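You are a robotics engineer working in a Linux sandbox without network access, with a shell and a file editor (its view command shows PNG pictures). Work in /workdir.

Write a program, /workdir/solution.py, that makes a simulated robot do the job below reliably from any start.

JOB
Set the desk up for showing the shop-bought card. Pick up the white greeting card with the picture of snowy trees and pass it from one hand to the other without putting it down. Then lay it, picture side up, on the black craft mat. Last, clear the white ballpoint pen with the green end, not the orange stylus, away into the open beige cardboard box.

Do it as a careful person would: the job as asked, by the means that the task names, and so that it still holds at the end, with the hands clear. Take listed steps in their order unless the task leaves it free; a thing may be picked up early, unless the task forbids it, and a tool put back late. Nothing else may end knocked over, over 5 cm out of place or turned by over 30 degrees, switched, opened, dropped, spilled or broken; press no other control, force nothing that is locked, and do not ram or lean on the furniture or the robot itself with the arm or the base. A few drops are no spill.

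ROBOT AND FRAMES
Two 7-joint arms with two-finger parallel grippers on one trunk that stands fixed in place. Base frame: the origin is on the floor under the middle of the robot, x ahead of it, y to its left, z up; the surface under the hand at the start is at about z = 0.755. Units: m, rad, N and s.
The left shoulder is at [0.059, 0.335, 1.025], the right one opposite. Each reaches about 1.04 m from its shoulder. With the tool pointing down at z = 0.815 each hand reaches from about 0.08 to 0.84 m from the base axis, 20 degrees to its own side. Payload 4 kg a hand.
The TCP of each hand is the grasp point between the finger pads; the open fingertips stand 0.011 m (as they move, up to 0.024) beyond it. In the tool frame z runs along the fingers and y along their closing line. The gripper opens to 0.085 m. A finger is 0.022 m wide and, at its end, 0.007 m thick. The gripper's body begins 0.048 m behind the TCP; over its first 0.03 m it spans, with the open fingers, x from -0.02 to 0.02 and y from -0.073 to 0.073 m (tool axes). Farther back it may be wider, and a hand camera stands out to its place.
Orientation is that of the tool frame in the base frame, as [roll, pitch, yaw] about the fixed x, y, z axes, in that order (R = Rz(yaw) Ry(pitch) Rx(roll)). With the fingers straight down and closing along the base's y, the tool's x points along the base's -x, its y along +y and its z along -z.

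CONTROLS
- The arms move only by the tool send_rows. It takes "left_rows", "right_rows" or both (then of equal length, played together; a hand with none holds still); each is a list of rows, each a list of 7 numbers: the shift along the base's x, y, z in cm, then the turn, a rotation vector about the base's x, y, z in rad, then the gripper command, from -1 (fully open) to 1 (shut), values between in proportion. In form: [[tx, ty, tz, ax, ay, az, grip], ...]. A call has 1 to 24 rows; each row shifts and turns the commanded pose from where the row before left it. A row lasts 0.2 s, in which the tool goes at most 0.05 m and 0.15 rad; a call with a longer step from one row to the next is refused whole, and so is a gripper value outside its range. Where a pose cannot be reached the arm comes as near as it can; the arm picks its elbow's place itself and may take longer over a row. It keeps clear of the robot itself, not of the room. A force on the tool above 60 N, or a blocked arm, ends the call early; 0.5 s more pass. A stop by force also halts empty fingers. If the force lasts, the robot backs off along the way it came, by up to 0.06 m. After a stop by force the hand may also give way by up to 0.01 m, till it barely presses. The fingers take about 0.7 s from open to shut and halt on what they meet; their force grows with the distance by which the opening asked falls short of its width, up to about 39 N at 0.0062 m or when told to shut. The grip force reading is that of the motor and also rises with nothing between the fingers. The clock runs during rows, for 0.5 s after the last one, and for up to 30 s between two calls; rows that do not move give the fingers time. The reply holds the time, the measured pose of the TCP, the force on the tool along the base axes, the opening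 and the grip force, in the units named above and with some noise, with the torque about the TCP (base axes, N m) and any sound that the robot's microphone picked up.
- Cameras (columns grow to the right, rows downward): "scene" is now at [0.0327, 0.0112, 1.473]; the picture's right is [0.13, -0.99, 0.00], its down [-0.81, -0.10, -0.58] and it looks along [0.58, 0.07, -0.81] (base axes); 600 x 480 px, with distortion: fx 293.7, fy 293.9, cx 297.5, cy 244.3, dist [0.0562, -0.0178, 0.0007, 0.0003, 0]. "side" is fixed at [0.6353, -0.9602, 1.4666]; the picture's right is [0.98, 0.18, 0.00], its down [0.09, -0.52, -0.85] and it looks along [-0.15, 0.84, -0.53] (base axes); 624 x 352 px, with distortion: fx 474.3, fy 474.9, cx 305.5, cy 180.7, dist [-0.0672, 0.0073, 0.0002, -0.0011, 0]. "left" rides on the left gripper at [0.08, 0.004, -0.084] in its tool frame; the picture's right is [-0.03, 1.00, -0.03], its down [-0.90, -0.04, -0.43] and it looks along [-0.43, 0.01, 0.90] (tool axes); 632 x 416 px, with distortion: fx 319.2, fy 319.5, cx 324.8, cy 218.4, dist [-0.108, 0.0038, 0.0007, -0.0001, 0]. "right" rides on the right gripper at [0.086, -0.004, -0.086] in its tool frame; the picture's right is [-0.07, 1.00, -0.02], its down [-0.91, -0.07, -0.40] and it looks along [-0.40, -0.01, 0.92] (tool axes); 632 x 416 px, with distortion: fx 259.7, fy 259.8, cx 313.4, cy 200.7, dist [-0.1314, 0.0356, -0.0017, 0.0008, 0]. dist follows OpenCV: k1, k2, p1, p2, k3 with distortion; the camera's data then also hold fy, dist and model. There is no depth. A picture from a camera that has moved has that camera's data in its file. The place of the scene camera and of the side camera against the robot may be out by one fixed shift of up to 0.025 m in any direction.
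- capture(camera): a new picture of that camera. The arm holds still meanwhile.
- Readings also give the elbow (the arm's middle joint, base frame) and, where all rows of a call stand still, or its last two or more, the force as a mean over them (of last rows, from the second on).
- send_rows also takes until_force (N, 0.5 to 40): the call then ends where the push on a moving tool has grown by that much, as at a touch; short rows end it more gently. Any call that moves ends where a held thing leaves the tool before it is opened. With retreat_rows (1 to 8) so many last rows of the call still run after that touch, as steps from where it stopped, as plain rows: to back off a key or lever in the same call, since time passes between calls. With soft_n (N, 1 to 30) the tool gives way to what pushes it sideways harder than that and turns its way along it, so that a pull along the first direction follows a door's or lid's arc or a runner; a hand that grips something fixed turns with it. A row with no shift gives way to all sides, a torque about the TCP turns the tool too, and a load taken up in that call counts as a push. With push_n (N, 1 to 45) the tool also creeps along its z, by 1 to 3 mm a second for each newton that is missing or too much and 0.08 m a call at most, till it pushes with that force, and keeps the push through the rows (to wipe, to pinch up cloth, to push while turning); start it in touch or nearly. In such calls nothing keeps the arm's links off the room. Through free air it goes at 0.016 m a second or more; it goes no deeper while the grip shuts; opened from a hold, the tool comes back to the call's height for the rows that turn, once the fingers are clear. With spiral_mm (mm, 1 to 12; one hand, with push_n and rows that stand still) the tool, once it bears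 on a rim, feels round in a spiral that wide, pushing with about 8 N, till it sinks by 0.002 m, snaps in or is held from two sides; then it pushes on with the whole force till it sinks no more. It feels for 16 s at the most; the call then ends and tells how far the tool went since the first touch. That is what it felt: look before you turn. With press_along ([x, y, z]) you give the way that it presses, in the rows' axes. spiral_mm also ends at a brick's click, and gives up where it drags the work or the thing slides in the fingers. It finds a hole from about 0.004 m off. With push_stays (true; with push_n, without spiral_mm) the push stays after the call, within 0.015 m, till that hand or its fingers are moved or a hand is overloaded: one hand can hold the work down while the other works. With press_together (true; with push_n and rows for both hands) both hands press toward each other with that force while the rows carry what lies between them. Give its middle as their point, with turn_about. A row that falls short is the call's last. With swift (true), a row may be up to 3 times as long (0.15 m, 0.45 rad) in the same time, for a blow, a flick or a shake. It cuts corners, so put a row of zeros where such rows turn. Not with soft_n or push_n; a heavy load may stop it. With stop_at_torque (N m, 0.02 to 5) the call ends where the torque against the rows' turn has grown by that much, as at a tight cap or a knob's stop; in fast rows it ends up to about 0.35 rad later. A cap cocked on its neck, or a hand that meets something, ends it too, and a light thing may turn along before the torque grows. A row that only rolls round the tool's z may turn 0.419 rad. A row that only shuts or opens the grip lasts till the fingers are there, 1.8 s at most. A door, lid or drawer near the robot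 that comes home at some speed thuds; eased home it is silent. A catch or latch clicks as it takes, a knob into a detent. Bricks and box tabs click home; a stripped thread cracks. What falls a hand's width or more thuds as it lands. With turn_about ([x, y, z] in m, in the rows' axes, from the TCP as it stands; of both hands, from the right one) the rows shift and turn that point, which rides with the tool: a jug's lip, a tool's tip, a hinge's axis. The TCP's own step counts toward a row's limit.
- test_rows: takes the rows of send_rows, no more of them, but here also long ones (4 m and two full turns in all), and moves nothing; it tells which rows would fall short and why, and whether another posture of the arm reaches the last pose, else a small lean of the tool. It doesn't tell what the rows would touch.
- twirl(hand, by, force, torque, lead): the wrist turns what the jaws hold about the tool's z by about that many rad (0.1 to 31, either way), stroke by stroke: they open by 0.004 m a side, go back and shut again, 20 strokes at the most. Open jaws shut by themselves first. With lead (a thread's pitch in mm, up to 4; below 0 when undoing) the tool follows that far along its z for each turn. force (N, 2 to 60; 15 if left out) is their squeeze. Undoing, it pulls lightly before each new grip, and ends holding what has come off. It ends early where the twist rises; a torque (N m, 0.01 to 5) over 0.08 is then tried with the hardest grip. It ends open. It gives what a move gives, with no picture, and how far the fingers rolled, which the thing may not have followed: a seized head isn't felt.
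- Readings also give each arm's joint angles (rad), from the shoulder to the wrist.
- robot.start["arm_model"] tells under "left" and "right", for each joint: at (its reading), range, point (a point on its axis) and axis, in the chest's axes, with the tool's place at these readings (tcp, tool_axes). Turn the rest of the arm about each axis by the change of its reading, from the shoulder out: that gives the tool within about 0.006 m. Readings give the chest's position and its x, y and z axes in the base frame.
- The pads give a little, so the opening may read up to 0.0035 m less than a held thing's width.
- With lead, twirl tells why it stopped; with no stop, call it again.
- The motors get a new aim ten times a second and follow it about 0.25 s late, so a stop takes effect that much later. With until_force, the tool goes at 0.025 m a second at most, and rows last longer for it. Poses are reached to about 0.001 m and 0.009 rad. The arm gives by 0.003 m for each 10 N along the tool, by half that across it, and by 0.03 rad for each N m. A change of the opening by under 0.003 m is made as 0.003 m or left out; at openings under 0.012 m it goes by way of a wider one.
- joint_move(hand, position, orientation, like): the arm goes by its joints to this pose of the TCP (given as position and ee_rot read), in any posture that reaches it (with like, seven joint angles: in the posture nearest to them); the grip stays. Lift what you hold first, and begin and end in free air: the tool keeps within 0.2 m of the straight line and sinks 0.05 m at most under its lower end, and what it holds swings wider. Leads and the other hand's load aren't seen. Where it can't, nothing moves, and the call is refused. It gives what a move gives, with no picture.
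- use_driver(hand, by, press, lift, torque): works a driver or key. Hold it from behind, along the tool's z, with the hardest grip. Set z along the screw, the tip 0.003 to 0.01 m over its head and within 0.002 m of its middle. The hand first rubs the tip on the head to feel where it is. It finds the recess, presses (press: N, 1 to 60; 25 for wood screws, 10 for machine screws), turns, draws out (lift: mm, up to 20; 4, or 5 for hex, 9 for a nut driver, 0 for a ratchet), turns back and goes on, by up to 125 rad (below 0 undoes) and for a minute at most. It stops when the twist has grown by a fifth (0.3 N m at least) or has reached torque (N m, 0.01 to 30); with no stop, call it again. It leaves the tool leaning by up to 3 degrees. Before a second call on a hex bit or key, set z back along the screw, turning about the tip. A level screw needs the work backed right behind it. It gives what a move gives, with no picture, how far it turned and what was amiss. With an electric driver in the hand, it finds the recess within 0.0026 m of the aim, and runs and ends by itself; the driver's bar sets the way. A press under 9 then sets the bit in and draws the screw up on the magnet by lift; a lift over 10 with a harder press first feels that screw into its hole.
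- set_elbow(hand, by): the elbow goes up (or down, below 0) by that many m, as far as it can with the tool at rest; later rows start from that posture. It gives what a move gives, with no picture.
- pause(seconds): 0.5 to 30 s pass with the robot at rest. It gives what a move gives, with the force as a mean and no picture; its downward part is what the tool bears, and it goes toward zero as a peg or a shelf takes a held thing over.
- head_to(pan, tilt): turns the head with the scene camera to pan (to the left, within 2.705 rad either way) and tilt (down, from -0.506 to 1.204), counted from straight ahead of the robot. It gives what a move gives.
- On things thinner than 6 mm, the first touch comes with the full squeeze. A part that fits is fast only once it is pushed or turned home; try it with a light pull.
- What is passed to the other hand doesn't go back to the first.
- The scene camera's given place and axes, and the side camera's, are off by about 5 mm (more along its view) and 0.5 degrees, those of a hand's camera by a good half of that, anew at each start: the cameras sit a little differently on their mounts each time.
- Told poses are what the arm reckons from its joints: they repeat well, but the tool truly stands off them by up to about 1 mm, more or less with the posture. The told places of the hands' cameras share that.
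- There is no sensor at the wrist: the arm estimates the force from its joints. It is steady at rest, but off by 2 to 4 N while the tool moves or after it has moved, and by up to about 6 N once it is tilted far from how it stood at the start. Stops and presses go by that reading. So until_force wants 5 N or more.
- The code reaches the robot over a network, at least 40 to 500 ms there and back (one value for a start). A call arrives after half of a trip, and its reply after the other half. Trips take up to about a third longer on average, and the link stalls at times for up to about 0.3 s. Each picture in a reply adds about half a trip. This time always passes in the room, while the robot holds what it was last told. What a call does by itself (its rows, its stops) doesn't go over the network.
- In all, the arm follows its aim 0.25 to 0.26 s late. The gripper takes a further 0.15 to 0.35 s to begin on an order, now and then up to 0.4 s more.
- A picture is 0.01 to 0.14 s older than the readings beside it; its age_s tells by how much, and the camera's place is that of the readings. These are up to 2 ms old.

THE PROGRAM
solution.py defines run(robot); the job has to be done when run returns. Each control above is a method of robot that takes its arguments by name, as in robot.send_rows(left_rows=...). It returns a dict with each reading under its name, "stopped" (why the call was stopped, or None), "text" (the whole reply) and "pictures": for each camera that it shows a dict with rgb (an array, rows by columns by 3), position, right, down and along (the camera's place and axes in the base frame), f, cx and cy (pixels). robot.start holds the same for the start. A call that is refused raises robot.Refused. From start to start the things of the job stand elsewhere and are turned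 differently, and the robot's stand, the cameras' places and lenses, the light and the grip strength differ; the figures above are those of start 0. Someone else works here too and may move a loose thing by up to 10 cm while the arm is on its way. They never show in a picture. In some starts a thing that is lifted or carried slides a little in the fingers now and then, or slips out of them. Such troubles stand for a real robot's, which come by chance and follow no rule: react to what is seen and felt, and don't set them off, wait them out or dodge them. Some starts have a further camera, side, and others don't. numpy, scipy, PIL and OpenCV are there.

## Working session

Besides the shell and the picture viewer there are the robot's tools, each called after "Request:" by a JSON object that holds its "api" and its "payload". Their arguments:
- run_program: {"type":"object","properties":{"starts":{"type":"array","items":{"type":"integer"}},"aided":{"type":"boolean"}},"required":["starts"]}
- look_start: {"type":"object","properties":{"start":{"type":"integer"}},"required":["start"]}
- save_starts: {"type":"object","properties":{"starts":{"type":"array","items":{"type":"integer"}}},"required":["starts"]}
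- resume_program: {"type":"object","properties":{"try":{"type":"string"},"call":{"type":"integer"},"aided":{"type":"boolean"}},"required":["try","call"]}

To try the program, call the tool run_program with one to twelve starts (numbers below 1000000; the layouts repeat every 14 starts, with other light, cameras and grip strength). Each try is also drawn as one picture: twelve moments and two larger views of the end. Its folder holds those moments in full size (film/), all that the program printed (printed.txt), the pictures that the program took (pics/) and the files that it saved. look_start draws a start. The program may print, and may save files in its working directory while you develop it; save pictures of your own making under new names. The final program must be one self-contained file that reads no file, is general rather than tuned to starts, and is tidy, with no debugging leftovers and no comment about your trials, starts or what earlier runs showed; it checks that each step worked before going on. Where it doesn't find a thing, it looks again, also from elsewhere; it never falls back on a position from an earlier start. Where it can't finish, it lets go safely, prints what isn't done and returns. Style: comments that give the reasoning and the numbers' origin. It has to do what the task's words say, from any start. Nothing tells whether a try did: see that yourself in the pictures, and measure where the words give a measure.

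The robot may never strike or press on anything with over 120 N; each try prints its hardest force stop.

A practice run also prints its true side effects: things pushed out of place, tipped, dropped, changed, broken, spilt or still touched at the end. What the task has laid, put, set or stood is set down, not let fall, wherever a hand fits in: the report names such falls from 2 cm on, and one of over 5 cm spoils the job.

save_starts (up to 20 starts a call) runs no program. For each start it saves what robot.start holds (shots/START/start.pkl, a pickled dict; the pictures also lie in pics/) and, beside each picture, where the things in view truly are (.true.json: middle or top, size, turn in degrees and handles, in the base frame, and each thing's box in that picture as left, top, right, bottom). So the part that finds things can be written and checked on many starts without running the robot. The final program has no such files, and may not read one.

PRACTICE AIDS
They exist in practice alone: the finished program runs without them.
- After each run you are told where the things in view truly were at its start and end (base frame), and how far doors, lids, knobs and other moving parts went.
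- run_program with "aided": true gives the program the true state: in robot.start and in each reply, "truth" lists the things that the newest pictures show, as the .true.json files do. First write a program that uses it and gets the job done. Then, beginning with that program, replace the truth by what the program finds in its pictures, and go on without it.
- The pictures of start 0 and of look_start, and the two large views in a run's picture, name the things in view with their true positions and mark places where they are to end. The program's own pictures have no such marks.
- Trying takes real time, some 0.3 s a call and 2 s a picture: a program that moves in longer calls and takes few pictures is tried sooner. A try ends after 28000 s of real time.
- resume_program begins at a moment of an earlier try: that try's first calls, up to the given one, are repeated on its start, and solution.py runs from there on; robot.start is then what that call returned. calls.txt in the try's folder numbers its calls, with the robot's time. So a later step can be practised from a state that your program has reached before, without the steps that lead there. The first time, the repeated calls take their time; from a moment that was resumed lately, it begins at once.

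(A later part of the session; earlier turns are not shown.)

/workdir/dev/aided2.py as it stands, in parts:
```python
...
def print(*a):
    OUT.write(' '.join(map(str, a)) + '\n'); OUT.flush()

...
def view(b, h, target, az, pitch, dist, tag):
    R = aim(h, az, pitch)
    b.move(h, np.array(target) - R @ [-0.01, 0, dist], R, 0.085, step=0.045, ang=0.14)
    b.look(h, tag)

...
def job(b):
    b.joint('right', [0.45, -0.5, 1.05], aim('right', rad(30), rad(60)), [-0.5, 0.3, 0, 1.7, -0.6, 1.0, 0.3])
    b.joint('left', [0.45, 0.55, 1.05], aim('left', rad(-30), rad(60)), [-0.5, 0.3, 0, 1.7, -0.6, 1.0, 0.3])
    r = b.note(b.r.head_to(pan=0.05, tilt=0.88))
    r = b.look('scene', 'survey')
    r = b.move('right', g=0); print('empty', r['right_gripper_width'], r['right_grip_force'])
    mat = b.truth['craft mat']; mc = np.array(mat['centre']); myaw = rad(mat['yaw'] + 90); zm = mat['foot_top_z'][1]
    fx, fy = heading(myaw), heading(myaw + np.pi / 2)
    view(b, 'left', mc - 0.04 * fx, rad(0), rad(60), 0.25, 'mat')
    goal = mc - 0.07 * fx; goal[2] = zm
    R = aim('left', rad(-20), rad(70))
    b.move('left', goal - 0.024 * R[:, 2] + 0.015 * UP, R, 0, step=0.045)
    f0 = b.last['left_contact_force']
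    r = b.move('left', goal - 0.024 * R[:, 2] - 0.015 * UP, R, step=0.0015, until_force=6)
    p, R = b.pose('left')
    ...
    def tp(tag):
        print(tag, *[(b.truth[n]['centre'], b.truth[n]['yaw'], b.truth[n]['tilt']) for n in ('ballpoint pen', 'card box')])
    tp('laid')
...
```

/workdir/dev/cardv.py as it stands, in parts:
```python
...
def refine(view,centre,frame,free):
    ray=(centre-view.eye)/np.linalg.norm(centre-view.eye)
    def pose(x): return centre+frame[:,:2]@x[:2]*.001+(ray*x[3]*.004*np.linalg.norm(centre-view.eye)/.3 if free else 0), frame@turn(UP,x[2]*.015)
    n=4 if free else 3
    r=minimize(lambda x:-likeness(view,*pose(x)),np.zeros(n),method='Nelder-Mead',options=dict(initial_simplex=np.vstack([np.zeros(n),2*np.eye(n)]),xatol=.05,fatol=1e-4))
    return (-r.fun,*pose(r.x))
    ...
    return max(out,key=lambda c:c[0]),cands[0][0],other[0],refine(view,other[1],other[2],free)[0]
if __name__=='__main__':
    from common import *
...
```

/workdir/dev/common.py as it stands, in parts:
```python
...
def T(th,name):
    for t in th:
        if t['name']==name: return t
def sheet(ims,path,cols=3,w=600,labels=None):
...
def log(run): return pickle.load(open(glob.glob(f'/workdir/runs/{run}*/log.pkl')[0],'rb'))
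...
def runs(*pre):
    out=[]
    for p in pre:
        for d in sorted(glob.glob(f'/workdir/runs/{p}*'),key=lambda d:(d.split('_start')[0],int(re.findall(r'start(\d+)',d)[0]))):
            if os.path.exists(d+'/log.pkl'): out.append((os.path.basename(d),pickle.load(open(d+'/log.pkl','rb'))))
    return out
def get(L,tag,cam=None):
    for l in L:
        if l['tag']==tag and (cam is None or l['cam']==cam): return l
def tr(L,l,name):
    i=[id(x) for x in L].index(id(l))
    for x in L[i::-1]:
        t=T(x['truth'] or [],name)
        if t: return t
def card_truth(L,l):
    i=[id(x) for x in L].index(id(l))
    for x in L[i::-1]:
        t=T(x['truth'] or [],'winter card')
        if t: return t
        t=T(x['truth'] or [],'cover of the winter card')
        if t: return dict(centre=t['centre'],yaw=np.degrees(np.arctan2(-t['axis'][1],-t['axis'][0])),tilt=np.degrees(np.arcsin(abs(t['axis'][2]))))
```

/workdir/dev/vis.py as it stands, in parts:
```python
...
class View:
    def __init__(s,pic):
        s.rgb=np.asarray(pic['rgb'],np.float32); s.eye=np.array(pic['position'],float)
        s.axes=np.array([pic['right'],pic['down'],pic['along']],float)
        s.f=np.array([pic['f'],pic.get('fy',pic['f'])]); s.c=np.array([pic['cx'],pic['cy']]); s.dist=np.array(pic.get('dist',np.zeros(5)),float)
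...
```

```bash
cd /workdir/dev; cat > p1.py <<'E'
"""Pass the snowy-trees card from hand to hand, lay it on the craft mat, put the pen in the box.

The card is too thin to be taken by its edges, so a level hand pinches it by its faces where it
overhangs its support. The other hand takes the opposite end, stands the free end on the mat and
lets the held end down on its lower finger. The pen is taken from above.

All things are found in pictures resampled on the plane in which they lie, where they have their
true size and shape. Units are m, rad and N; places are in the base frame.
"""
from collections import namedtuple
from itertools import combinations

import cv2
import numpy as np
from numpy import radians
from scipy.ndimage import maximum_filter, maximum_filter1d
from scipy.optimize import minimize
from scipy.spatial.transform import Rotation

UP = np.array([0.0, 0.0, 1.0])

# Sizes of the things: a 7 x 5 inch card, an 18 x 12 inch mat, a click pen and a shallow carton.
CARD_LENGTH, CARD_WIDTH = 0.178, 0.127
MAT_LENGTH, MAT_WIDTH, MAT_THICKNESS = 0.457, 0.305, 0.003
PEN_SPAN, PEN_RADIUS = 0.130, 0.0046  # the span is from the green cone to the green button
BOX_LENGTH, BOX_WIDTH, BOX_HEIGHT, BOX_FLOOR = 0.215, 0.148, 0.060, 0.004

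# The card's picture in cells of 4 mm: branches, two trunks, snow and a line of text. A digit
# tells how much darker than the paper a cell is, in steps of 4 %.
CELL = 0.004
CARD_PICTURE = """
@TPL@
"""
# As log brightness, so that the strength of the light drops out; the first row is the bottom.
PRINT = np.log(1 - 0.04 * np.float32([[int(digit) for digit in row.replace(".", "0")]
                                      for row in CARD_PICTURE.split()[::-1]]))

# A thing's middle and its axes as columns: along its length, across it, and its upward normal.
Place = namedtuple("Place", "centre axes")


# ---------------------------------------------------------------------------------- geometry

def heading(angle):
    return np.array([np.cos(angle), np.sin(angle), 0.0])


def bearing(vector):
    return np.arctan2(vector[1], vector[0])


def turn(axis, angle):
    return Rotation.from_rotvec(np.asarray(axis) * angle).as_matrix()


def distance(a, b):
    return float(np.linalg.norm(np.subtract(a, b)))


def nearest_half_turn(angle, wanted):
    """The one of angle and its opposite that lies nearer to wanted."""
    return wanted + (angle - wanted + np.pi / 2) % np.pi - np.pi / 2


class View:
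    """One picture with its camera."""

    def __init__(self, picture):
        self.eye = np.array(picture["position"], float)
        self.axes = np.array([picture["right"], picture["down"], picture["along"]], float)
        self.focal = picture["f"], picture.get("fy", picture["f"])
        self.middle = picture["cx"], picture["cy"]
        self.distortion = picture.get("dist", np.zeros(5))
        # The white desk fills most of the bright part of any view. Dividing by its colour takes
        # out the camera's exposure and cast: the desk becomes about (1, 1, 1).
        rgb = np.asarray(picture["rgb"], np.float32)
        grey = rgb.mean(2)
        low, high = np.percentile(grey, [80, 97])
        self.rgb = rgb / np.maximum(np.median(rgb[(grey >= low) & (grey <= high)], axis=0), 1)

    def colours(self, points):
        """The colours at a grid of points, and which of the points are in the picture."""
        seen = (points - self.eye) @ self.axes.T
        depth = np.maximum(seen[..., 2], 1e-3)
        x, y = seen[..., 0] / depth, seen[..., 1] / depth
        r2 = x * x + y * y
        k1, k2, p1, p2, k3 = self.distortion
        radial = 1 + r2 * (k1 + r2 * (k2 + r2 * k3))
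        u = self.middle[0] + self.focal[0] * (x * radial + 2 * p1 * x * y + p2 * (r2 + 2 * x * x))
        v = self.middle[1] + self.focal[1] * (y * radial + 2 * p2 * x * y + p1 * (r2 + 2 * y * y))
        # Far off the axis the lens polynomial folds back into the picture.
        unfolded = (r2 < 4) & (1 + r2 * (3 * k1 + r2 * (5 * k2 + r2 * 7 * k3)) > 0.15)
        rows, columns = self.rgb.shape[:2]
        inside = unfolded & (u >= 0) & (v >= 0) & (u <= columns - 1) & (v <= rows - 1)
        u, v = (np.where(inside, w, -9).astype(np.float32) for w in (u, v))
        return cv2.remap(self.rgb, u, v, cv2.INTER_LINEAR), inside

    def onto(self, point, plane):
        """Where the line of sight through point meets the plane of a Place."""
        ray, normal = point - self.eye, plane.axes[:, 2]
        return self.eye + ray * ((plane.centre - self.eye) @ normal) / (ray @ normal)


class Plan:
    """A view resampled round a Place: columns run along its length, rows across it."""

    def __init__(self, view, place, length, width, step):
        along, across = ((np.arange(n) - (n - 1) / 2) * step
                         for n in (round(length / step), round(width / step)))
        self.points = (place.centre + along[None, :, None] * place.axes[:, 0]
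                       + across[:, None, None] * place.axes[:, 1])
        self.rgb, self.inside = view.colours(self.points)
        self.grey = self.rgb.mean(2)


def level(centre, angle=0.0):
    return Place(np.asarray(centre, float), turn(UP, angle))


def peak(score):
    return np.unravel_index(np.argmax(score), score.shape)


def smooth(image, sigma):
    return cv2.GaussianBlur(image, (0, 0), sigma)


def box_mean(image, columns, rows):
    return cv2.blur(np.float32(image), (int(columns) | 1, int(rows) | 1),
                    borderType=cv2.BORDER_CONSTANT)


def disc(diameter):
    return cv2.getStructuringElement(cv2.MORPH_ELLIPSE, (int(diameter) | 1,) * 2)


# ---------------------------------------------------------------------------------- the card

def card_cells(view, place, columns, rows):
    """Log brightness in the print's cells, and which cells can be card at all.

    The print is nowhere darker than half its paper, and has next to no colour; what is black
    (fingers, mat) or coloured is left out of the comparison.
    """
    plan = Plan(view, place, columns * CELL, rows * CELL, CELL / 2)
    pale = plan.inside & (plan.grey > 0.35) & (np.ptp(plan.rgb, axis=2) < 0.4 * plan.grey)
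    pale = cv2.erode(np.uint8(pale), np.ones((3, 3), np.uint8))
    grey, pale = (a.reshape(rows, 2, columns, 2).mean((1, 3), dtype=np.float32)
                  for a in (plan.grey, pale))
    return np.log(grey + 0.01), np.float32(pale == 1)


def detail(image, known, sigma):
    """The image less its local mean (soft shadows), cut off at the print's own contrast."""
    mean = smooth(image * known, sigma) / (smooth(known, sigma) + 1e-6)
    return np.clip(image - mean, -0.3, 0.2) * known


def card_likeness(view, place):
    """Correlation of the card's print with what the view shows at this place."""
    image, known = card_cells(view, place, PRINT.shape[1], PRINT.shape[0])
    if known.mean() < 0.6:
        return 0.0
    a, b = detail(image, known, 2.5), detail(PRINT, known, 2.5)
    return float((a * b).sum() / np.sqrt((a * a).sum() * (b * b).sum() + 1e-9))


def fit_card(view, guess):
    """Shift, turn and range that match the print best, as (likeness, place)."""
    def varied(x):
        # A unit of each variable moves the card's rim by about 1 mm in the picture.
        centre = guess.centre + guess.axes[:, :2] @ x[:2] * 0.001
        return Place(centre + (centre - view.eye) * x[2] * 0.013,
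                     guess.axes @ turn(UP, x[3] * 0.013))

    best = minimize(lambda x: -card_likeness(view, varied(x)), np.zeros(4), method="Nelder-Mead",
                    options={"initial_simplex": np.vstack([np.zeros(4), 2.5 * np.eye(4)]),
                             "xatol": 0.05, "fatol": 1e-4, "maxfev": 300})
    return -best.fun, varied(best.x)


def find_card(view, near, radius):
    """The card, picture side up, parallel to and about in the plane of near; or None.

    Its range comes from its apparent size.
    """
    side = int(np.hypot(*PRINT.shape)) + 3 | 1
    cells = int(2 * radius / CELL) + side | 1
    middle = (np.array(PRINT.shape[::-1]) - 1) / 2
    pattern = detail(PRINT, np.ones_like(PRINT), 6)
    guesses = []
    # The match bears about 3 % of scale and 3 degrees, which gives the steps of the search.
    for scale in (0.94, 1.0, 1.06):
        centre = view.eye + (near.centre - view.eye) * scale
        image = detail(*card_cells(view, Place(centre, near.axes), cells, cells), 6)
        for degrees in range(0, 360, 6):
            warp = cv2.getRotationMatrix2D(tuple(middle), -degrees, 1)
            warp[:, 2] += side // 2 - middle
            outline = np.float32(cv2.warpAffine(np.ones_like(PRINT), warp, (side, side)) > 0.99)
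            turned = cv2.warpAffine(pattern, warp, (side, side)) * outline
            energy = (turned * turned).sum()
            # The added tenth keeps the grain of a blank surface from matching.
            score = cv2.filter2D(image, -1, turned, borderType=cv2.BORDER_CONSTANT) / np.sqrt(
                energy * (np.abs(cv2.filter2D(image * image, -1, outline)) + 0.1 * energy))
            row, column = peak(score)
            offset = near.axes[:, :2] @ (np.array([column, row]) - cells // 2) * CELL
            guesses.append((score[row, column],
                            Place(centre + offset, near.axes @ turn(UP, radians(degrees)))))
    guesses.sort(key=lambda guess: -guess[0])
    likeness, place = max((fit_card(view, guess) for _, guess in guesses[:6]),
                          key=lambda fit: fit[0])
    DEBUG['card'] = likeness
    # The print correlates by 0.8 and more, other things by up to about 0.5.
    return place if likeness > 0.62 else None


# ----------------------------------------------------------------------------------- the mat

def black_patch(plan, step):
    """Mask of the bare mat in a plan: dark and without colour, its ruling smoothed away."""
    rgb = smooth(plan.rgb, 0.002 / step)
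    black = plan.inside & (rgb.mean(2) < 0.4) & (np.ptp(rgb, axis=2) < 0.11)
    # Stains and glints are islands of a few square cm; the things lying on the mat are larger.
    _, labels, stats, _ = cv2.connectedComponentsWithStats(np.uint8(~black))
    return np.uint8(black | (stats[labels, cv2.CC_STAT_AREA] * step ** 2 < 0.0007))


def find_mat(view, near, radius):
    """The black patch whose outline has about the mat's size; or None. Its length runs left."""
    step = 0.004
    plan = Plan(view, near, 2 * radius, 2 * radius, step)
    # Closing joins the strips of mat that show between the things on it.
    dark = cv2.morphologyEx(np.uint8(plan.inside & (plan.rgb.min(2) < 0.35)),
                            cv2.MORPH_CLOSE, disc(0.012 / step))
    dark = cv2.morphologyEx(dark, cv2.MORPH_OPEN, disc(0.02 / step))
    count, labels = cv2.connectedComponents(dark)
    black = black_patch(plan, step) > 0
    best, least = None, 0.25
    for label in range(1, count):
        bare = (labels == label) & black
        if bare.sum() * step ** 2 < 0.25 * MAT_LENGTH * MAT_WIDTH:
            continue
        (x, y), (a, b), degrees = cv2.minAreaRect(np.float32(plan.points[bare][:, :2]))
        misfit = max(abs(max(a, b) / MAT_LENGTH - 1), abs(min(a, b) / MAT_WIDTH - 1))
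        if misfit < least:
            angle = nearest_half_turn(radians(degrees if a > b else degrees + 90), np.pi / 2)
            best, least = level([x, y, near.centre[2]], angle), misfit
    DEBUG['mat'] = least
    return best


def find_free_spot(view, mat):
    """Where the card, square to the mat, has the most bare mat under and round it; or None."""
    step = 0.002
    plan = Plan(view, mat, MAT_LENGTH + 0.2, MAT_WIDTH + 0.2, step)
    bare = black_patch(plan, step)
    shares = [box_mean(bare, (CARD_LENGTH + 2 * rim) / step, (CARD_WIDTH + 2 * rim) / step)
              for rim in (0.0, 0.006, 0.012, 0.02)]
    best = peak(np.average(shares, axis=0, weights=[8, 4, 2, 1]))
    DEBUG['spot'] = [round(float(s[best]), 3) for s in shares]; DEBUG['bare'] = bare
    return Place(plan.points[best], mat.axes) if shares[0][best] > 0.8 else None


# --------------------------------------------------------------------------- the pen and box

def green_spots(plan, step):
    """Small green spots as (strength, point), strongest first; green paper is too large."""
    rgb = smooth(plan.rgb, 0.002 / step)
    green = np.maximum(rgb[..., 1] - 0.7 * rgb[..., 0] - 0.3 * rgb[..., 2], 0) / (rgb.mean(2) + 0.2)
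    ring = np.uint8(disc(0.04 / step))
    ring[1:-1, 1:-1] &= 1 - disc(len(ring) - 2)
    alone = green - 3 * cv2.filter2D(green, -1, ring / ring.sum())
    rows, columns = np.nonzero((green == maximum_filter(green, int(0.012 / step) | 1))
                               & (alone > 0.02))
    spots = [(alone[row, column], plan.points[row, column]) for row, column in zip(rows, columns)]
    return sorted(spots, key=lambda spot: -spot[0])[:40]


def find_pen(view, near, radius):
    """Two green spots a pen's span apart with a narrow white barrel between them; or None.

    The stylus has orange on its barrel and no green, so it cannot pass.
    """
    step = 0.0015
    spots = green_spots(Plan(view, near, 2 * radius, 2 * radius, step), step)
    best, strongest = None, 0.0
    for (strength_a, a), (strength_b, b) in combinations(spots, 2):
        strength = strength_a * strength_b
        if abs(distance(a, b) - PEN_SPAN) > 0.013 or strength < strongest:
            continue
        pen = level((a + b) / 2, bearing(b - a))
        # The mean section across the barrel, in 1 mm steps. On the white desk it stands out
        # by its shaded flanks, on anything darker by itself.
        section = np.median(Plan(view, pen, 0.09, 0.031, 0.001).rgb, axis=1)
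        grey, barrel = section.mean(1), section[13:18].mean(0)
        white = barrel.mean() > 0.45 and np.ptp(barrel) < 0.25 * barrel.mean()
        flanks = min(np.ptp(grey[:16]), np.ptp(grey[15:])) / grey.max()
        if white and flanks > 0.1:
            best, strongest = pen, strength
            DEBUG['pen'] = np.round([strength_a, strength_b, distance(a, b), barrel.mean(), np.ptp(barrel) / barrel.mean(), flanks], 3)
    return best


def find_box(view, near, radius, step=0.002):
    """A beige rectangle with sharp edges in the plane of the box's rim; or None."""
    slack = round(0.012 / step)  # of each wall, for the box's size and height
    to_end, to_side = round(BOX_LENGTH / 2 / step), round(BOX_WIDTH / 2 / step)

    def best_at(centre, angle, extent):
        plan = Plan(view, level(centre, angle), extent, extent, step)
        red, green, blue = np.moveaxis(np.log(smooth(plan.rgb, 1) + 0.03), 2, 0)
        # Cardboard lacks blue; the wooden floor lacks green as well.
        beige = (red - blue > 0.12) & (red - green < 1.1 * (green - blue)) & (red > green - 0.05)
        filled = box_mean(beige & (red > -1.6), 1.8 * to_end, 1.8 * to_side)
        # A step of 0.1 per sample is a full edge, so a black one counts no more than the rim.
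        rise_across, rise_along = (np.clip(rise / 0.1, -1, 1) for rise in np.gradient(blue))
        ends = box_mean(np.abs(box_mean(rise_along, 1, 0.02 / step)), 1, 1.8 * to_side)
        sides = box_mean(np.abs(box_mean(rise_across, 0.02 / step, 1)), 1.8 * to_end, 1)
        walls = [np.roll(maximum_filter1d(edges, 2 * slack + 1, axis), sign * offset, axis)
                 for edges, offset, axis in ((ends, to_end, 1), (sides, to_side, 0))
                 for sign in (1, -1)]
        score = filled * np.prod(np.maximum(walls, 0), axis=0) ** 0.25
        border = to_end + slack
        row, column = np.add(peak(score[border:-border, border:-border]), border)

        def between_walls(profile, index, offset):
            starts = index - offset - slack, index + offset - slack
            return round(np.mean([s + np.argmax(profile[s:s + 2 * slack + 1]) for s in starts]))

        middle = plan.points[between_walls(sides[:, column], row, to_side),
                             between_walls(ends[row], column, to_end)]
        return score[row, column], middle, angle

    _, centre, angle = max((best_at(near.centre, radians(degrees), 2 * radius + 0.26)
                            for degrees in range(0, 180, 5)), key=lambda fit: fit[0])
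    score, centre, angle = max((best_at(centre, angle + radians(degrees), 0.3)
                                for degrees in range(-4, 5)), key=lambda fit: fit[0])
    DEBUG['box'] = score
    return level(centre, angle) if score > 0.3 else None
E
cat > tp.py <<'E'
from common import *
import sys,time
DEBUG={}
exec(open('p1.py').read().replace('@TPL@',open('tpl.txt').read()))
def err(p,t,yaw):
    if p is None: return 'NONE'
    return f"{np.round((p.centre-t['centre'])[:2]*1e3).astype(int)} {(np.degrees(bearing(p.axes[:,0]))-yaw+90)%180-90:.0f}"
if __name__=='__main__':
  what=sys.argv[1]; A=[]
  for n,L in runs('003'):
    o=[]; l0=get(L,'survey'); m=tr(L,l0,'craft mat'); zt=m['foot_top_z'][0]
    if what=='mat':
        v=View(l0['pic']); p=find_mat(v,level([.75,0,.755]),.7); o.append(f"{DEBUG['mat']:.2f} {err(p,m,m['yaw'])}")
        a=np.radians(m['yaw']+90); Rm=turn(UP,a)
        for tag in ('survey','mat','passed'):
            if not get(L,tag) or p is None: continue
            s=find_free_spot(View(get(L,tag)['pic']),Place(np.r_[p.centre[:2],.755 if tag=='survey' else zt+.003],p.axes))
            o.append(f"{DEBUG['spot']} {None if s is None else np.round(Rm.T@(s.centre-m['centre'])*1e3)[:2]}"); A.append(DEBUG['bare']*255.)
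    if what=='pen':
        for tag,cam in [('survey','scene'),('passed','right'),('laid','left'),('pen1','left'),('pen2','left'),('end','left')]:
            l=get(L,tag,cam)
            if not l: continue
            t=tr(L,l,'ballpoint pen'); DEBUG['pen']=''
            p=find_pen(View(l['pic']),level([.55,.1,t['centre'][2]]),.5); o.append(f"{tag} {err(p,t,t['yaw']+90)} {DEBUG['pen'] if tag in ('survey','pen1','end') else ''}")
    if what=='box':
        for tag,cam in [('survey','scene'),('box0','left'),('box1','left'),('end','left'),('mat','left')]:
            l=get(L,tag,cam)
            if not l: continue
            t=tr(L,l,'card box'); t0=time.time()
            p=find_box(View(l['pic']),level([.55,.1,zt+.06]),.55,.004) if cam=='scene' or tag=='mat' else find_box(View(l['pic']),level(np.r_[t['centre'][:2],zt+.06]+[.03,.02,0]),.13)
            o.append(f"{tag} {err(p,t,t['yaw']+90)} {DEBUG['box']:.2f} {time.time()-t0:.1f}s")
    if what=='card':
        for tag,cam in [('survey','scene'),('card1','right'),('card2','right'),('card4','scene'),('offer','left'),('hover','right'),('laid','left')]:
            l=get(L,tag,cam)
            if not l: continue
            t=card_truth(L,l) or card_truth(L,get(L,'card1')); t0=time.time()
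            near=level([.65,0,.85]) if tag=='survey' else level(np.array(t['centre'])+[.02,.02,.01])
            if tag=='hover':
                R=Rotation.from_euler('xyz',l['state']['left_ee_rot']).as_matrix(); near=Place(near.centre,R[:,[2,0,1]])
            p=find_card(View(l['pic']),near,.55 if tag=='survey' else .12)
            o.append(f"{tag} {err(p,t,t['yaw'])} {DEBUG['card']:.2f}")
    print(n[9:],' | '.join(o))
  if A: sheet(A[:18],'../pics/v.png',6,280)
E
for w in card mat pen box; do python3 tp.py $w; done
```

```text
1 survey [-12 -10] 0 0.89 | card1 [ 3 -1] 1 0.97 | card2 [4 0] 1 0.96 | card4 [ -8 -11] 1 0.80 | offer [-1 -4] -0 0.87 | hover [5 0] 0 0.90 | laid [-2 -5] -0 0.96
2 survey [-16  -8] -0 0.91 | card1 [-2 -3] -0 0.96 | card2 [0 1] -0 0.95 | card4 [-14  -9] -0 0.79 | offer [ 1 -7] -0 0.87 | hover [-3 -4] -0 0.90 | laid [ 0 -3] -0 0.96
3 survey [ 4 -7] 0 0.91 | card1 [3 0] 0 0.97 | card2 [2 1] 0 0.95 | card4 [ 4 -7] 0 0.81 | offer [2 1] 0 0.89 | hover [3 0] 0 0.92 | laid [2 1] -0 0.96
4 survey [-4  4] -1 0.89 | card1 [1 3] -0 0.96 | card2 [-1  1] -0 0.94 | card4 [-11   5] -1 0.72 | offer [4 1] 0 0.88 | hover [0 2] 0 0.91 | laid [4 0] 0 0.95
5 survey [-10  10] -0 0.92 | card1 [-1 -4] 0 0.97 | card2 [-4 -8] 0 0.95 | card4 [-13  11] -0 0.78 | offer [2 1] -0 0.90 | hover [-2 -4] 1 0.90 | laid [1 2] -0 0.96
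6 survey [ 2 14] 0 0.91 | card1 [-1  1] -1 0.97
7 survey [-7 -5] 1 0.92 | card1 [0 2] -0 0.95 | card2 [1 3] -0 0.85 | card4 [-1 -8] 1 0.81 | offer [ 0 -1] -0 0.89 | hover [2 4] -1 0.87 | laid [-1 -1] 0 0.96
8 survey [ 2 17] 1 0.92 | card1 [ 2 -3] -0 0.96 | card2 [ 1 -4] -0 0.95 | card4 [-9 19] 1 0.80 | offer [ 1 -2] 0 0.91 | hover [ 1 -3] -0 0.90 | laid [-1 -3] 0 0.96
9 survey [-8 -3] 0 0.91 | card1 [1 3] -0 0.96 | card2 [-1  0] -0 0.94 | card4 [-18  -2] 0 0.83 | offer [1 2] 1 0.86 | hover [0 2] -0 0.94 | laid [2 1] 0 0.96
10 survey [2 7] -1 0.93 | card1 [-3 -1] -0 0.96 | card2 [1 3] -0 0.96 | card4 [10  4] -1 0.84 | offer [0 4] 0 0.89 | hover [-2  0] 1 0.93 | laid [-1  3] -0 0.96
11 survey [8 5] 0 0.92 | card1 [ 1 -1] 0 0.96 | card2 [1 0] 0 0.94 | card4 [6 6] 1 0.83 | offer [3 1] 1 0.85 | hover [ 1 -1] 0 0.90 | laid [ 3 -1] 0 0.96
12 survey [-8 -7] -1 0.90 | card1 [-1 -2] 0 0.97 | card2 [1 1] 0 0.93 | card4 [-2 -9] -1 0.78 | offer [ 1 -1] -0 0.84 | hover [0 0] 0 0.89 | laid [ 1 -2] -0 0.96
1 0.03 [ -8 -16] 0 | [1.0, 1.0, 1.0, 0.994] [-74. -29.] | [1.0, 1.0, 1.0, 0.995] [-68. -21.] | [0.999, 0.991, 0.963, 0.886] [-76. -25.]
2 0.01 [ -4 -13] -0 | [1.0, 1.0, 1.0, 0.996] [-70. -26.] | [1.0, 1.0, 1.0, 0.996] [-66. -16.] | [0.923, 0.9, 0.877, 0.796] [-79. -68.]
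3 0.03 [ 31 -14] -1 | [1.0, 1.0, 1.0, 1.0] [-42. -25.] | [1.0, 1.0, 1.0, 0.999] [-70. -15.] | [1.0, 1.0, 1.0, 0.997] [-66. -15.]
4 0.03 [33  5] -1 | [1.0, 1.0, 1.0, 1.0] [-36.  -9.] | [1.0, 1.0, 1.0, 0.998] [-68. -15.] | [0.88, 0.874, 0.814, 0.728] [ -81. -107.]
5 0.01 [8 3] -1 | [1.0, 1.0, 1.0, 0.999] [-61.  -6.] | [1.0, 1.0, 1.0, 0.996] [-71. -12.] | [1.0, 1.0, 0.994, 0.976] [-68. -24.]
6 0.02 [12  6] -0 | [1.0, 1.0, 1.0, 0.999] [-56.  -3.] | [1.0, 1.0, 1.0, 0.998] [-66. -15.]
7 0.01 [ 5 -8] 1 | [1.0, 1.0, 1.0, 0.998] [-63. -23.] | [1.0, 1.0, 1.0, 0.993] [-67. -15.] | [1.0, 1.0, 1.0, 0.988] [-65. -15.]
8 0.04 [38 15] 1 | [1.0, 1.0, 1.0, 1.0] [-29.  -1.] | [1.0, 1.0, 1.0, 0.996] [-67. -19.] | [0.976, 0.949, 0.915, 0.865] [-58. -55.]
9 0.02 [ 8 -5] 0 | [1.0, 1.0, 1.0, 0.998] [-57. -19.] | [1.0, 1.0, 1.0, 0.997] [-67. -17.] | [0.787, 0.721, 0.642, 0.558] None
10 0.01 [17  1] 0 | [1.0, 1.0, 1.0, 0.998] [-52. -10.] | [1.0, 1.0, 1.0, 0.998] [-72. -18.] | [0.958, 0.942, 0.924, 0.852] [-80. -42.]
11 0.03 [34  1] -0 | [1.0, 1.0, 1.0, 0.999] [-37. -13.] | [1.0, 1.0, 1.0, 0.997] [-67. -15.] | [0.978, 0.955, 0.922, 0.873] [-67. -49.]
12 0.03 [ 18 -14] -0 | [1.0, 1.0, 1.0, 0.999] [-49. -27.] | [1.0, 1.0, 1.0, 0.999] [-63. -19.] | [0.955, 0.937, 0.918, 0.847] [-78. -59.]
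1 survey [134 242] 86 [0.088 0.035 0.135 0.843 0.041 0.237] | passed [  2 -10] 0  | laid NONE  | pen1 [-3 -8] -0 [0.216 0.092 0.119 1.018 0.037 0.33 ] | pen2 [-3 -8] -0  | end [ 8 -3] -0 [0.143 0.065 0.117 0.934 0.055 0.418]
2 survey NONE  | passed [ -4 -13] 0  | laid NONE  | pen1 [-4 -7] -1 [0.21  0.072 0.117 0.927 0.022 0.283] | pen2 NONE  | end [ 8 -3] 0 [0.153 0.11  0.12  0.959 0.068 0.344]
3 survey NONE  | passed [ 2 -7] -0  | laid NONE  | pen1 [ -1 -11] -0 [0.203 0.093 0.119 1.    0.003 0.255] | pen2 [ -1 -10] -0  | end [9 4] -0 [0.117 0.099 0.123 0.977 0.048 0.401]
4 survey NONE  | passed [ 0 -4] -1  | laid NONE  | pen1 [  0 -13] 0 [0.237 0.097 0.119 1.045 0.017 0.28 ] | pen2 [  0 -13] 0  | end [  0 -14] -0 [0.232 0.049 0.12  1.214 0.049 0.484]
5 survey NONE  | passed [-3 -9] 0  | laid NONE  | pen1 [ -1 -11] -1 [0.241 0.098 0.119 0.917 0.002 0.221] | pen2 [ -2 -11] 0  | end [ 8 -6] -0 [0.206 0.104 0.121 0.985 0.026 0.452]
6 survey NONE 
7 survey NONE  | passed [-1 -5] 0  | laid NONE  | pen1 [-2 -9] -0 [0.176 0.054 0.117 0.994 0.011 0.201] | pen2 [-3 -9] 0  | end [ 0 -9] -0 [0.196 0.061 0.118 1.06  0.021 0.454]
8 survey NONE  | passed [ -1 -10] 0  | laid NONE  | pen1 NONE  | pen2 NONE  | end [ 3 -7] 1 [0.204 0.052 0.119 0.972 0.007 0.451]
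9 survey NONE  | passed [ 0 -5] -1  | laid NONE  | pen1 [-2 -9] 0 [0.193 0.076 0.121 0.913 0.008 0.177] | pen2 [-2 -9] 0  | end [-4 -9] 0 [0.186 0.067 0.123 0.92  0.02  0.386]
10 survey [408 192] -52 [0.082 0.023 0.131 0.632 0.008 0.12 ] | passed [ -2 -10] 0  | laid NONE  | pen1 [ 1 -8] 0 [0.199 0.091 0.12  1.001 0.015 0.23 ] | pen2 [ 1 -7] 0  | end [6 1] 0 [0.136 0.065 0.125 0.875 0.019 0.387]
11 survey NONE  | passed [  0 -10] 0  | laid NONE  | pen1 [ -1 -11] 0 [0.182 0.068 0.119 0.968 0.008 0.235] | pen2 [ -1 -10] 0  | end [7 7] -0 [0.106 0.073 0.123 0.945 0.018 0.349]
12 survey [156 240] -85 [0.079 0.043 0.119 0.525 0.191 0.408] | passed [ -2 -10] 1  | laid NONE  | pen1 [-4 -9] 0 [0.194 0.079 0.122 1.011 0.012 0.233] | pen2 [-4 -7] 0  | end [8 5] -0 [0.164 0.077 0.123 0.977 0.017 0.504]
1 survey [-12 -15] 1 0.96 0.7s | box0 [10 -2] -1 0.92 0.3s | box1 [-2 -2] 0 0.74 0.3s | end [-2  0] 0 0.82 0.3s | mat [107 -31] 58 0.32 0.6s
2 survey [-24 -14] 0 1.00 0.7s | box0 [2 0] 0 0.86 0.3s | box1 [34 -4] 1 0.72 0.3s | end [12 -2] 1 0.70 0.3s | mat NONE 0.23 0.6s
3 survey [13 -3] 1 0.95 0.6s | box0 [18  7] 0 0.97 0.3s | box1 [23  9] 0 0.78 0.3s | end [23  9] 1 0.84 0.4s | mat NONE 0.25 0.6s
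4 survey [0 5] 1 0.92 0.6s | box0 [  7 -14] 0 0.97 0.3s | box1 [  6 -19] -1 0.62 0.3s | end [ 7 -9] -1 0.78 0.3s | mat NONE 0.22 0.6s
5 survey [-9  8] -0 0.97 0.7s | box0 [9 1] 0 0.94 0.3s | box1 [7 2] 0 0.66 0.3s | end [9 1] 0 0.74 0.3s | mat NONE 0.21 0.6s
6 survey [-8  8] 0 0.95 0.7s | mat NONE 0.25 0.6s
7 survey [-9 -8] 1 0.93 0.6s | box0 [7 2] 1 0.96 0.3s | box1 [5 1] 0 0.69 0.3s | end [5 1] 0 0.76 0.3s | mat NONE 0.30 0.6s
8 survey [3 8] 0 0.91 0.7s | box0 [0 0] 0 0.94 0.3s | box1 [1 0] 0 0.62 0.3s | end [2 4] 0 0.76 0.3s | mat NONE 0.26 0.6s
9 survey [-12  -8] 0 1.00 0.7s | box0 [4 0] 0 0.99 0.3s | box1 [0 1] 1 0.69 0.3s | end [ 2 -2] 1 0.80 0.3s | mat [104  14] -9 0.43 0.6s
10 survey [1 4] -1 1.00 0.6s | box0 [6 2] 1 0.96 0.3s | box1 [49  8] 0 0.70 0.3s | end [40  1] 1 0.79 0.3s | mat NONE 0.25 0.6s
11 survey [10  4] -1 0.87 0.7s | box0 [4 3] 1 0.88 0.3s | box1 [21 37] -1 0.78 0.3s | end [20 35] 1 0.84 0.3s | mat NONE 0.24 0.6s
12 survey [-7 -8] 0 0.98 0.6s | box0 [23 28] -1 0.93 0.3s | box1 [17 21] -1 0.79 0.3s | end [17 21] -1 0.88 0.3s | mat [100  -5] -1 0.37 0.6s
```

```bash
cd /workdir/dev; python3 -c "
from tp import *
A=[];B=[]
for n,L in runs('003'):
    if n[9:] not in ('1','7','8','10','11','12'): continue
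    for tag,cam in [('survey','scene'),('laid','left'),('pen1','left')]:
        l=get(L,tag,cam); t=tr(L,l,'ballpoint pen')
        A.append(Plan(View(l['pic']),level(t['centre'],radians(t['yaw']+90)),.2,.06,.0005).rgb*200)
    l=get(L,'box1'); t=tr(L,l,'card box')
    B.append(Plan(View(l['pic']),level(np.r_[t['centre'][:2],t['foot_top_z'][1]],radians(t['yaw']+90)),.36,.28,.001).rgb*200)
sheet(A,'../pics/v.png',3,400); sheet(B,'../pics/w.png',3,400)
cv2.imwrite('../pics/v.png',np.vstack([cv2.imread('../pics/v.png'),cv2.imread('../pics/w.png')]))
"
```

```text
(no output)
```

View /workdir/pics/v.png

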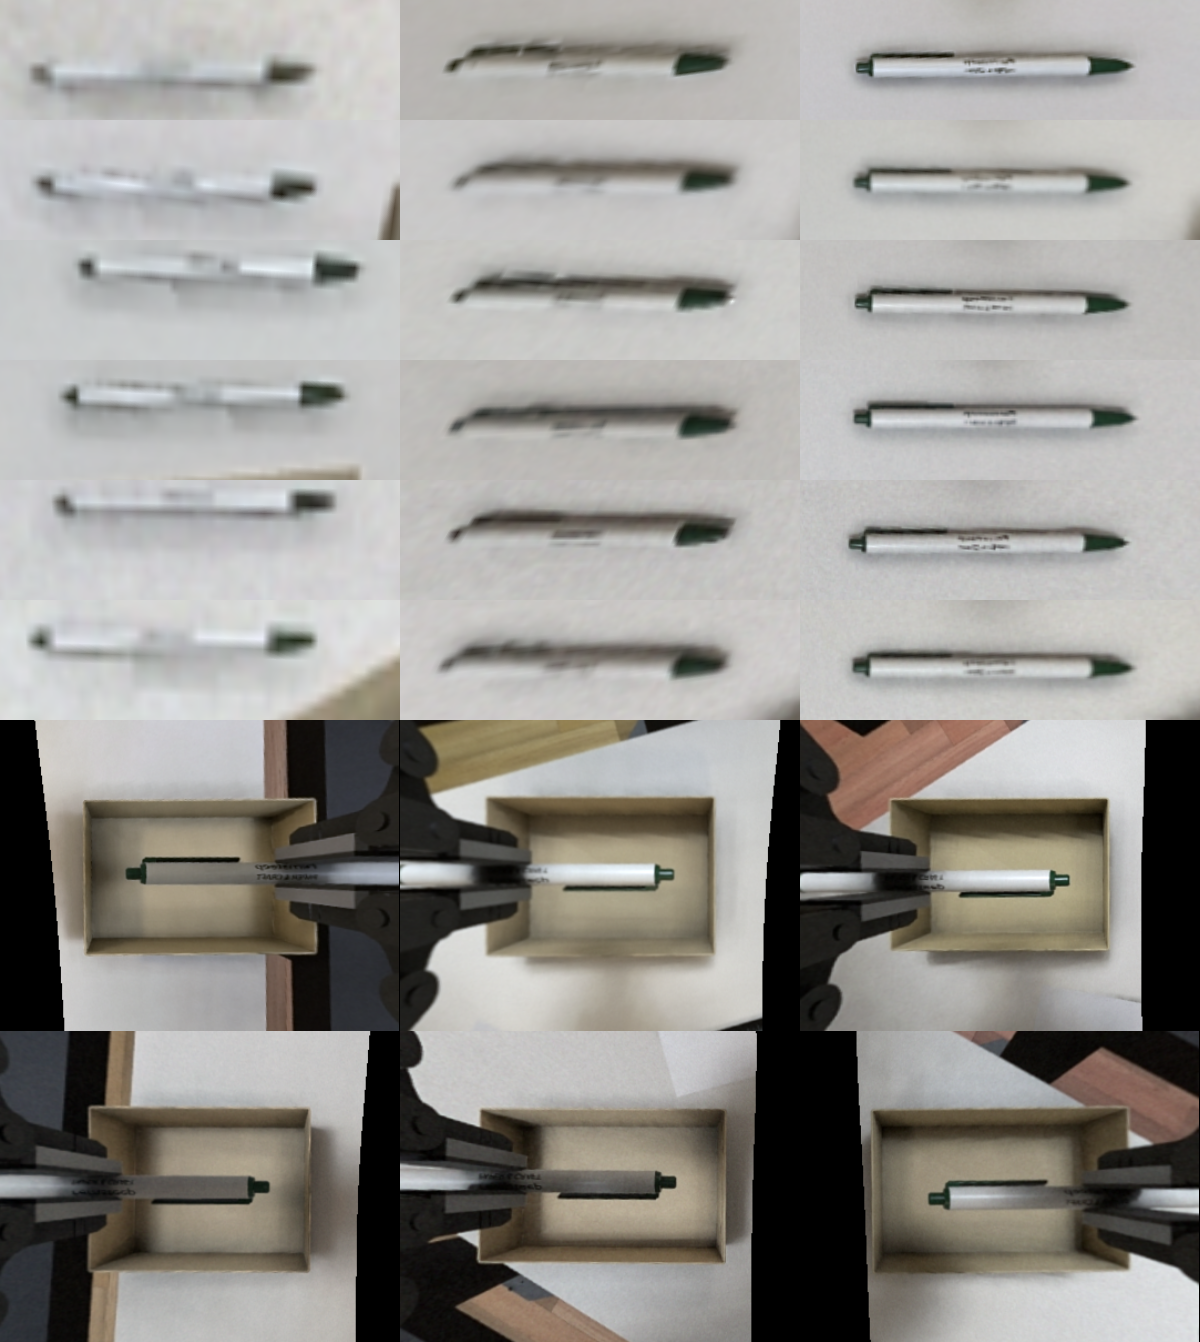

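```bash
cd /workdir/dev; python3 - <<'E'
s=open('p1.py').read()
s=s[:s.index('def find_pen(')]
s+='''def pen_likeness(view, cone, angle):
    """How well a narrow white barrel that ends in a dark button runs from the cone that way."""
    # In 1 mm steps: column 15 is the cone's green spot, row 12 the pen's axis.
    plan = Plan(view, level(cone + 0.06 * heading(angle), angle), 0.151, 0.025, 0.001)
    line = plan.grey[11:14].mean(0)
    # The barrel, in three lengths of 30 mm; the medians pass over its lettering.
    sections = np.median(plan.rgb[:, 30:120].reshape(25, 3, 30, 3), axis=2)
    grey, barrel = sections.mean(2), sections[11:14].mean(0)
    white = barrel.mean()
    if not plan.inside.all() or white < 0.4 or np.ptp(barrel, axis=1).max() > 0.25 * white:
        return 0.0
    # On the white desk the barrel stands out by its shaded flanks, on anything else by itself.
    flanks = 1 - np.array([grey[2:10].min(0), grey[15:23].min(0)]) / (barrel.mean(1) + 0.01)
    narrow = np.sqrt(np.clip(flanks + 0.03, 0, None).prod(0)).min()
    ends = np.clip(0.9 - np.array([line[8:18].mean(), line[129:141].min()]) / white, 0, None)
    return float(white * narrow * ends.prod()) ** (1 / 3)


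def find_pen(view, near, radius):
    """The white pen with the green cone, in the plane of near; or None.

    The stylus has orange bands and no green, so it cannot pass.
    """
    step = 0.0015
    best, most = None, 0.0
    for green, cone in green_spots(Plan(view, near, 2 * radius, 2 * radius, step), step):
        _, angle = max((pen_likeness(view, cone, a), a) for a in radians(np.arange(0, 360, 2)))
        likeness, angle = max((pen_likeness(view, cone, a), a)
                              for a in angle + radians(np.arange(-1.5, 2, 0.5)))
        DEBUG.setdefault('pens', []).append((round(likeness, 2), round(float(green), 2), cone))
        if likeness > 0.2 and likeness * green > most:
            best, most = level(cone + PEN_CONE * heading(angle), angle), likeness * green
    return best


def find_box(view, near, radius, step=0.002):
    """A beige rectangle with sharp edges in the plane of the box's rim; or None."""
    slack = round(0.012 / step)  # of each wall, for the box's size and height
    to_end, to_side = round(BOX_LENGTH / 2 / step), round(BOX_WIDTH / 2 / step)

    def between_walls(rise, index, offset):
        # Each wall votes for a middle; one seen against the wooden floor has little weight.
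        span = np.arange(-slack, slack + 1)
        walls = [sign * rise[index + sign * offset + span] for sign in (-1, 1)]
        return index + round(np.average([span[wall.argmax()] for wall in walls],
                                        weights=[np.clip(wall.max(), 0.01, 0.4) ** 2
                                                 for wall in walls]))

    def best_at(centre, angle, extent):
        plan = Plan(view, level(centre, angle), extent, extent, step)
        red, green, blue = np.moveaxis(np.log(smooth(plan.rgb, 1) + 0.03), 2, 0)
        # Cardboard lacks blue; most wood lacks green as well.
        beige = (red - blue > 0.12) & (red - green < 1.1 * (green - blue)) & (red > green - 0.05)
        filled = box_mean(beige & (red > -1.6), 1.8 * to_end, 1.8 * to_side)
        # Outward over the rim the hue turns bluer at once, which it does at no crease or shadow.
        across, along = (np.clip(rise / 0.1, -1, 1) for rise in np.gradient(blue - red))
        ends, sides = box_mean(along, 1, 1.8 * to_side), box_mean(across, 1.8 * to_end, 1)
        walls = [np.roll(maximum_filter1d(sign * rise, 2 * slack + 1, axis), -sign * offset, axis)
                 for rise, offset, axis in ((ends, to_end, 1), (sides, to_side, 0))
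                 for sign in (-1, 1)]
        score = filled * np.prod(np.maximum(walls, 0.1), axis=0) ** 0.25
        border = to_end + slack
        row, column = np.add(peak(score[border:-border, border:-border]), border)
        middle = plan.points[between_walls(sides[:, column], row, to_side),
                             between_walls(ends[row], column, to_end)]
        return score[row, column], middle, angle

    _, centre, angle = max((best_at(near.centre, radians(degrees), 2 * radius + 0.26)
                            for degrees in range(0, 180, 5)), key=lambda fit: fit[0])
    score, centre, angle = max((best_at(centre, angle + radians(degrees), 0.3)
                                for degrees in range(-4, 5)), key=lambda fit: fit[0])
    DEBUG['box'] = score
    return level(centre, angle) if score > 0.3 else None
'''
s=s.replace("PEN_SPAN, PEN_RADIUS = 0.130, 0.0046  # the span is from the green cone to the green button","PEN_LENGTH, PEN_RADIUS, PEN_CONE = 0.140, 0.0046, 0.053  # the last: from its middle to the cone")
s=s.replace("[:40]","[:25]")
open('p1.py','w').write(s)
t=open('tp.py').read()
a=t.index("            t=tr(L,l,'ballpoint pen')"); b=t.index("    if what=='box'")
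t=t[:a]+'''            t=tr(L,l,'ballpoint pen'); DEBUG['pens']=[]; t0=time.time()
            p=find_pen(View(l['pic']),level([.45,.1,t['centre'][2]]),.5)
            good=[x[:2] for x in DEBUG['pens'] if distance(x[2],t['centre'])<.1]; bad=[x[:2] for x in DEBUG['pens'] if distance(x[2],t['centre'])>=.1]
            o.append(f"{tag} {err(p,t,t['yaw']+90)} {max(good,default='')}/{max(bad,default='')}".replace('0.','.').replace(', ',','))
'''+t[b:]
open('tp.py','w').write(t)
E
time python3 tp.py pen;  python3 tp.py box
```

```text
1 survey [120 241] 85 /(.41,.03) | passed [231 214] -66 (.44,.13)/(.28,.11) | laid [193 140] 16 (.27,.17)/(.38,.13) | pen1 [-3 -2] -0 (.58,.21)/(.31,.15) | pen2 [-3 -2] -0 (.57,.22)/(.3,.12) | end [ 1 -3] 0 (.57,.14)/
2 survey [20 -4] 35 (.27,.05)/(.29,.03) | passed [-3 -6] 0 (.42,.14)/(.35,.02) | laid [202 129] 14 (.28,.17)/(.31,.17) | pen1 [-3 -3] 1 (.51,.21)/(.33,.19) | pen2 [-3 -3] 1 (.54,.22)/(.53,.02) | end [ 1 -3] -0 (.55,.15)/(.0,.02)
3 survey [57  1] 41 (.26,.07)/(.19,.37) | passed [1 0] 0 (.44,.13)/(.24,.16) | laid [145 161] -60 (.28,.13)/(.3,.14) | pen1 [ 0 -3] 0 (.57,.21)/(.33,.05) | pen2 [-1 -3] -0 (.53,.22)/(.25,.14) | end [2 0] -0 (.56,.12)/
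4 survey [ 359 -427] -24 /(.21,.03) | passed [-1  4] 0 (.51,.17)/(.29,.12) | laid [123 175] -53 (.28,.18)/(.33,.22) | pen1 [-2 -6] 1 (.58,.23)/(.27,.1) | pen2 [-2 -5] 1 (.54,.25)/(.22,.28) | end [-1 -7] 1 (.7,.23)/(.3,.02)
5 survey [0 6] -0 (.31,.07)/(.3,.03) | passed [-4 -1] -2 (.39,.13)/(.34,.02) | laid [204 132] 14 (.28,.17)/(.34,.11) | pen1 [-1 -6] -0 (.57,.24)/(.27,.2) | pen2 [-2 -4] -0 (.51,.24)/(.32,.02) | end [ 2 -2] -1 (.63,.21)/(.27,.02)
6 survey [42 20] 40 (.28,.03)/(.08,.06)
7 survey [ 267 -305] 47 (.32,.03)/(.22,.02) | passed [33 10] 39 (.29,.04)/(.11,.22) | laid [150 152] -52 (.28,.13)/(.26,.47) | pen1 [-2 -3] 0 (.48,.18)/(.34,.02) | pen2 [-1 -3] 1 (.5,.21)/(.28,.08) | end [-1 -3] -0 (.61,.2)/(.25,.42)
8 survey [ 290 -289] 47 (.38,.06)/(.21,.26) | passed [-1 -3] -0 (.45,.16)/(.19,.22) | laid [196 136] 15 (.29,.16)/(.3,.07) | pen1 [-2 -3] 0 (.54,.22)/(.19,.1) | pen2 [-2 -3] 0 (.49,.23)/(.4,.04) | end [-1 -3] -1 (.65,.21)/(.0,.04)
9 survey [ 0 -2] 0 (.35,.07)/(.27,.03) | passed [-1  4] 0 (.48,.15)/(.24,.06) | laid [117 179] -60 (.3,.12)/(.35,.13) | pen1 [-3 -2] -1 (.48,.19)/(.25,.15) | pen2 [-2 -2] 0 (.5,.22)/(.15,.13) | end [-3 -2] 1 (.59,.19)/(.4,.03)
10 survey [13  7] -1 (.31,.1)/(.22,.02) | passed [-2 -3] 0 (.46,.17)/(.3,.03) | laid [194 141] 16 (.29,.02)/(.29,.05) | pen1 [1 0] -1 (.55,.2)/(.31,.02) | pen2 [1 1] 0 (.54,.21)/(.35,.02) | end [-3  2] 0 (.56,.14)/(.0,.05)
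11 survey [ 297 -289] 52 (.39,.03)/(.2,.27) | passed [ 0 -3] -0 (.4,.12)/(.29,.02) | laid [193 145] 16 (.29,.14)/(.33,.19) | pen1 [-1 -5] 0 (.55,.18)/(.46,.03) | pen2 [-2 -3] -0 (.51,.19)/(.26,.02) | end [3 1] 0 (.55,.11)/(.26,.03)
12 survey [161 241] -88 (.29,.09)/(.37,.08) | passed [-3 -4] 0 (.42,.13)/(.06,.14) | laid [131 169] -62 (.29,.14)/(.31,.04) | pen1 [-4 -1] 0 (.53,.2)/(.0,.34) | pen2 [-4  1] 0 (.51,.22)/(.37,.03) | end [ 2 -4] 0 (.65,.16)/(.26,.03)
1 survey [ -8 -11] 0 0.54 0.5s | box0 [-12   0] -1 0.57 0.3s | box1 [-4 -2] -1 0.49 0.3s | end [-6 -2] -1 0.59 0.3s | mat NONE 0.14 0.5s
2 survey [-24 -14] -1 0.65 0.5s | box0 [ 8 -2] 0 0.49 0.3s | box1 [16 -3] 0 0.40 0.3s | end [16 -3] 0 0.40 0.3s | mat NONE 0.12 0.5s
3 survey [  5 -10] 0 0.66 0.5s | box0 [13  8] 0 0.65 0.3s | box1 [10  4] 0 0.62 0.3s | end [23 11] 0 0.61 0.3s | mat NONE 0.14 0.5s
4 survey [-11  -1] 1 0.38 0.5s | box0 [ 2 -5] 0 0.67 0.3s | box1 [ 2 -3] 0 0.42 0.3s | end [ 2 -3] 1 0.53 0.3s | mat NONE 0.12 0.5s
5 survey [-5  5] -1 0.69 0.5s | box0 [9 0] 0 0.50 0.3s | box1 [ 5 -1] -1 0.45 0.3s | end [ 5 -1] -1 0.43 0.3s | mat NONE 0.11 0.5s
6 survey [-8  4] 0 0.61 0.5s | mat NONE 0.11 0.5s
7 survey [-17  -8] 0 0.59 0.5s | box0 [5 1] 0 0.60 0.3s | box1 [3 1] 1 0.45 0.3s | end [3 1] 1 0.52 0.3s | mat NONE 0.15 0.5s
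8 survey [-11   5] -2 0.55 0.5s | box0 [ 3 -1] 0 0.71 0.3s | box1 [1 3] 0 0.49 0.3s | end [2 1] 0 0.60 0.3s | mat NONE 0.10 0.5s
9 survey [-13  -7] 0 0.84 0.5s | box0 [0 0] 0 0.70 0.3s | box1 [-2 -1] 0 0.56 0.3s | end [ 0 -1] 0 0.63 0.3s | mat NONE 0.24 0.4s
10 survey [6 8] 0 0.72 0.5s | box0 [4 2] 0 0.48 0.3s | box1 [-3  5] 0 0.42 0.3s | end [-14   4] 1 0.50 0.3s | mat NONE 0.10 0.5s
11 survey [-10 -22] 0 0.48 0.5s | box0 [5 4] 0 0.57 0.3s | box1 [2 4] 1 0.51 0.3s | end [2 4] 1 0.58 0.3s | mat NONE 0.14 0.5s
12 survey [-2 -6] -1 0.68 0.5s | box0 [ 2 -5] -1 0.56 0.3s | box1 [7 3] -1 0.49 0.3s | end [ 3 -3] 0 0.57 0.3s | mat NONE 0.11 0.5s
real	1m30.689s
user	1m29.783s
sys	0m0.724s
```

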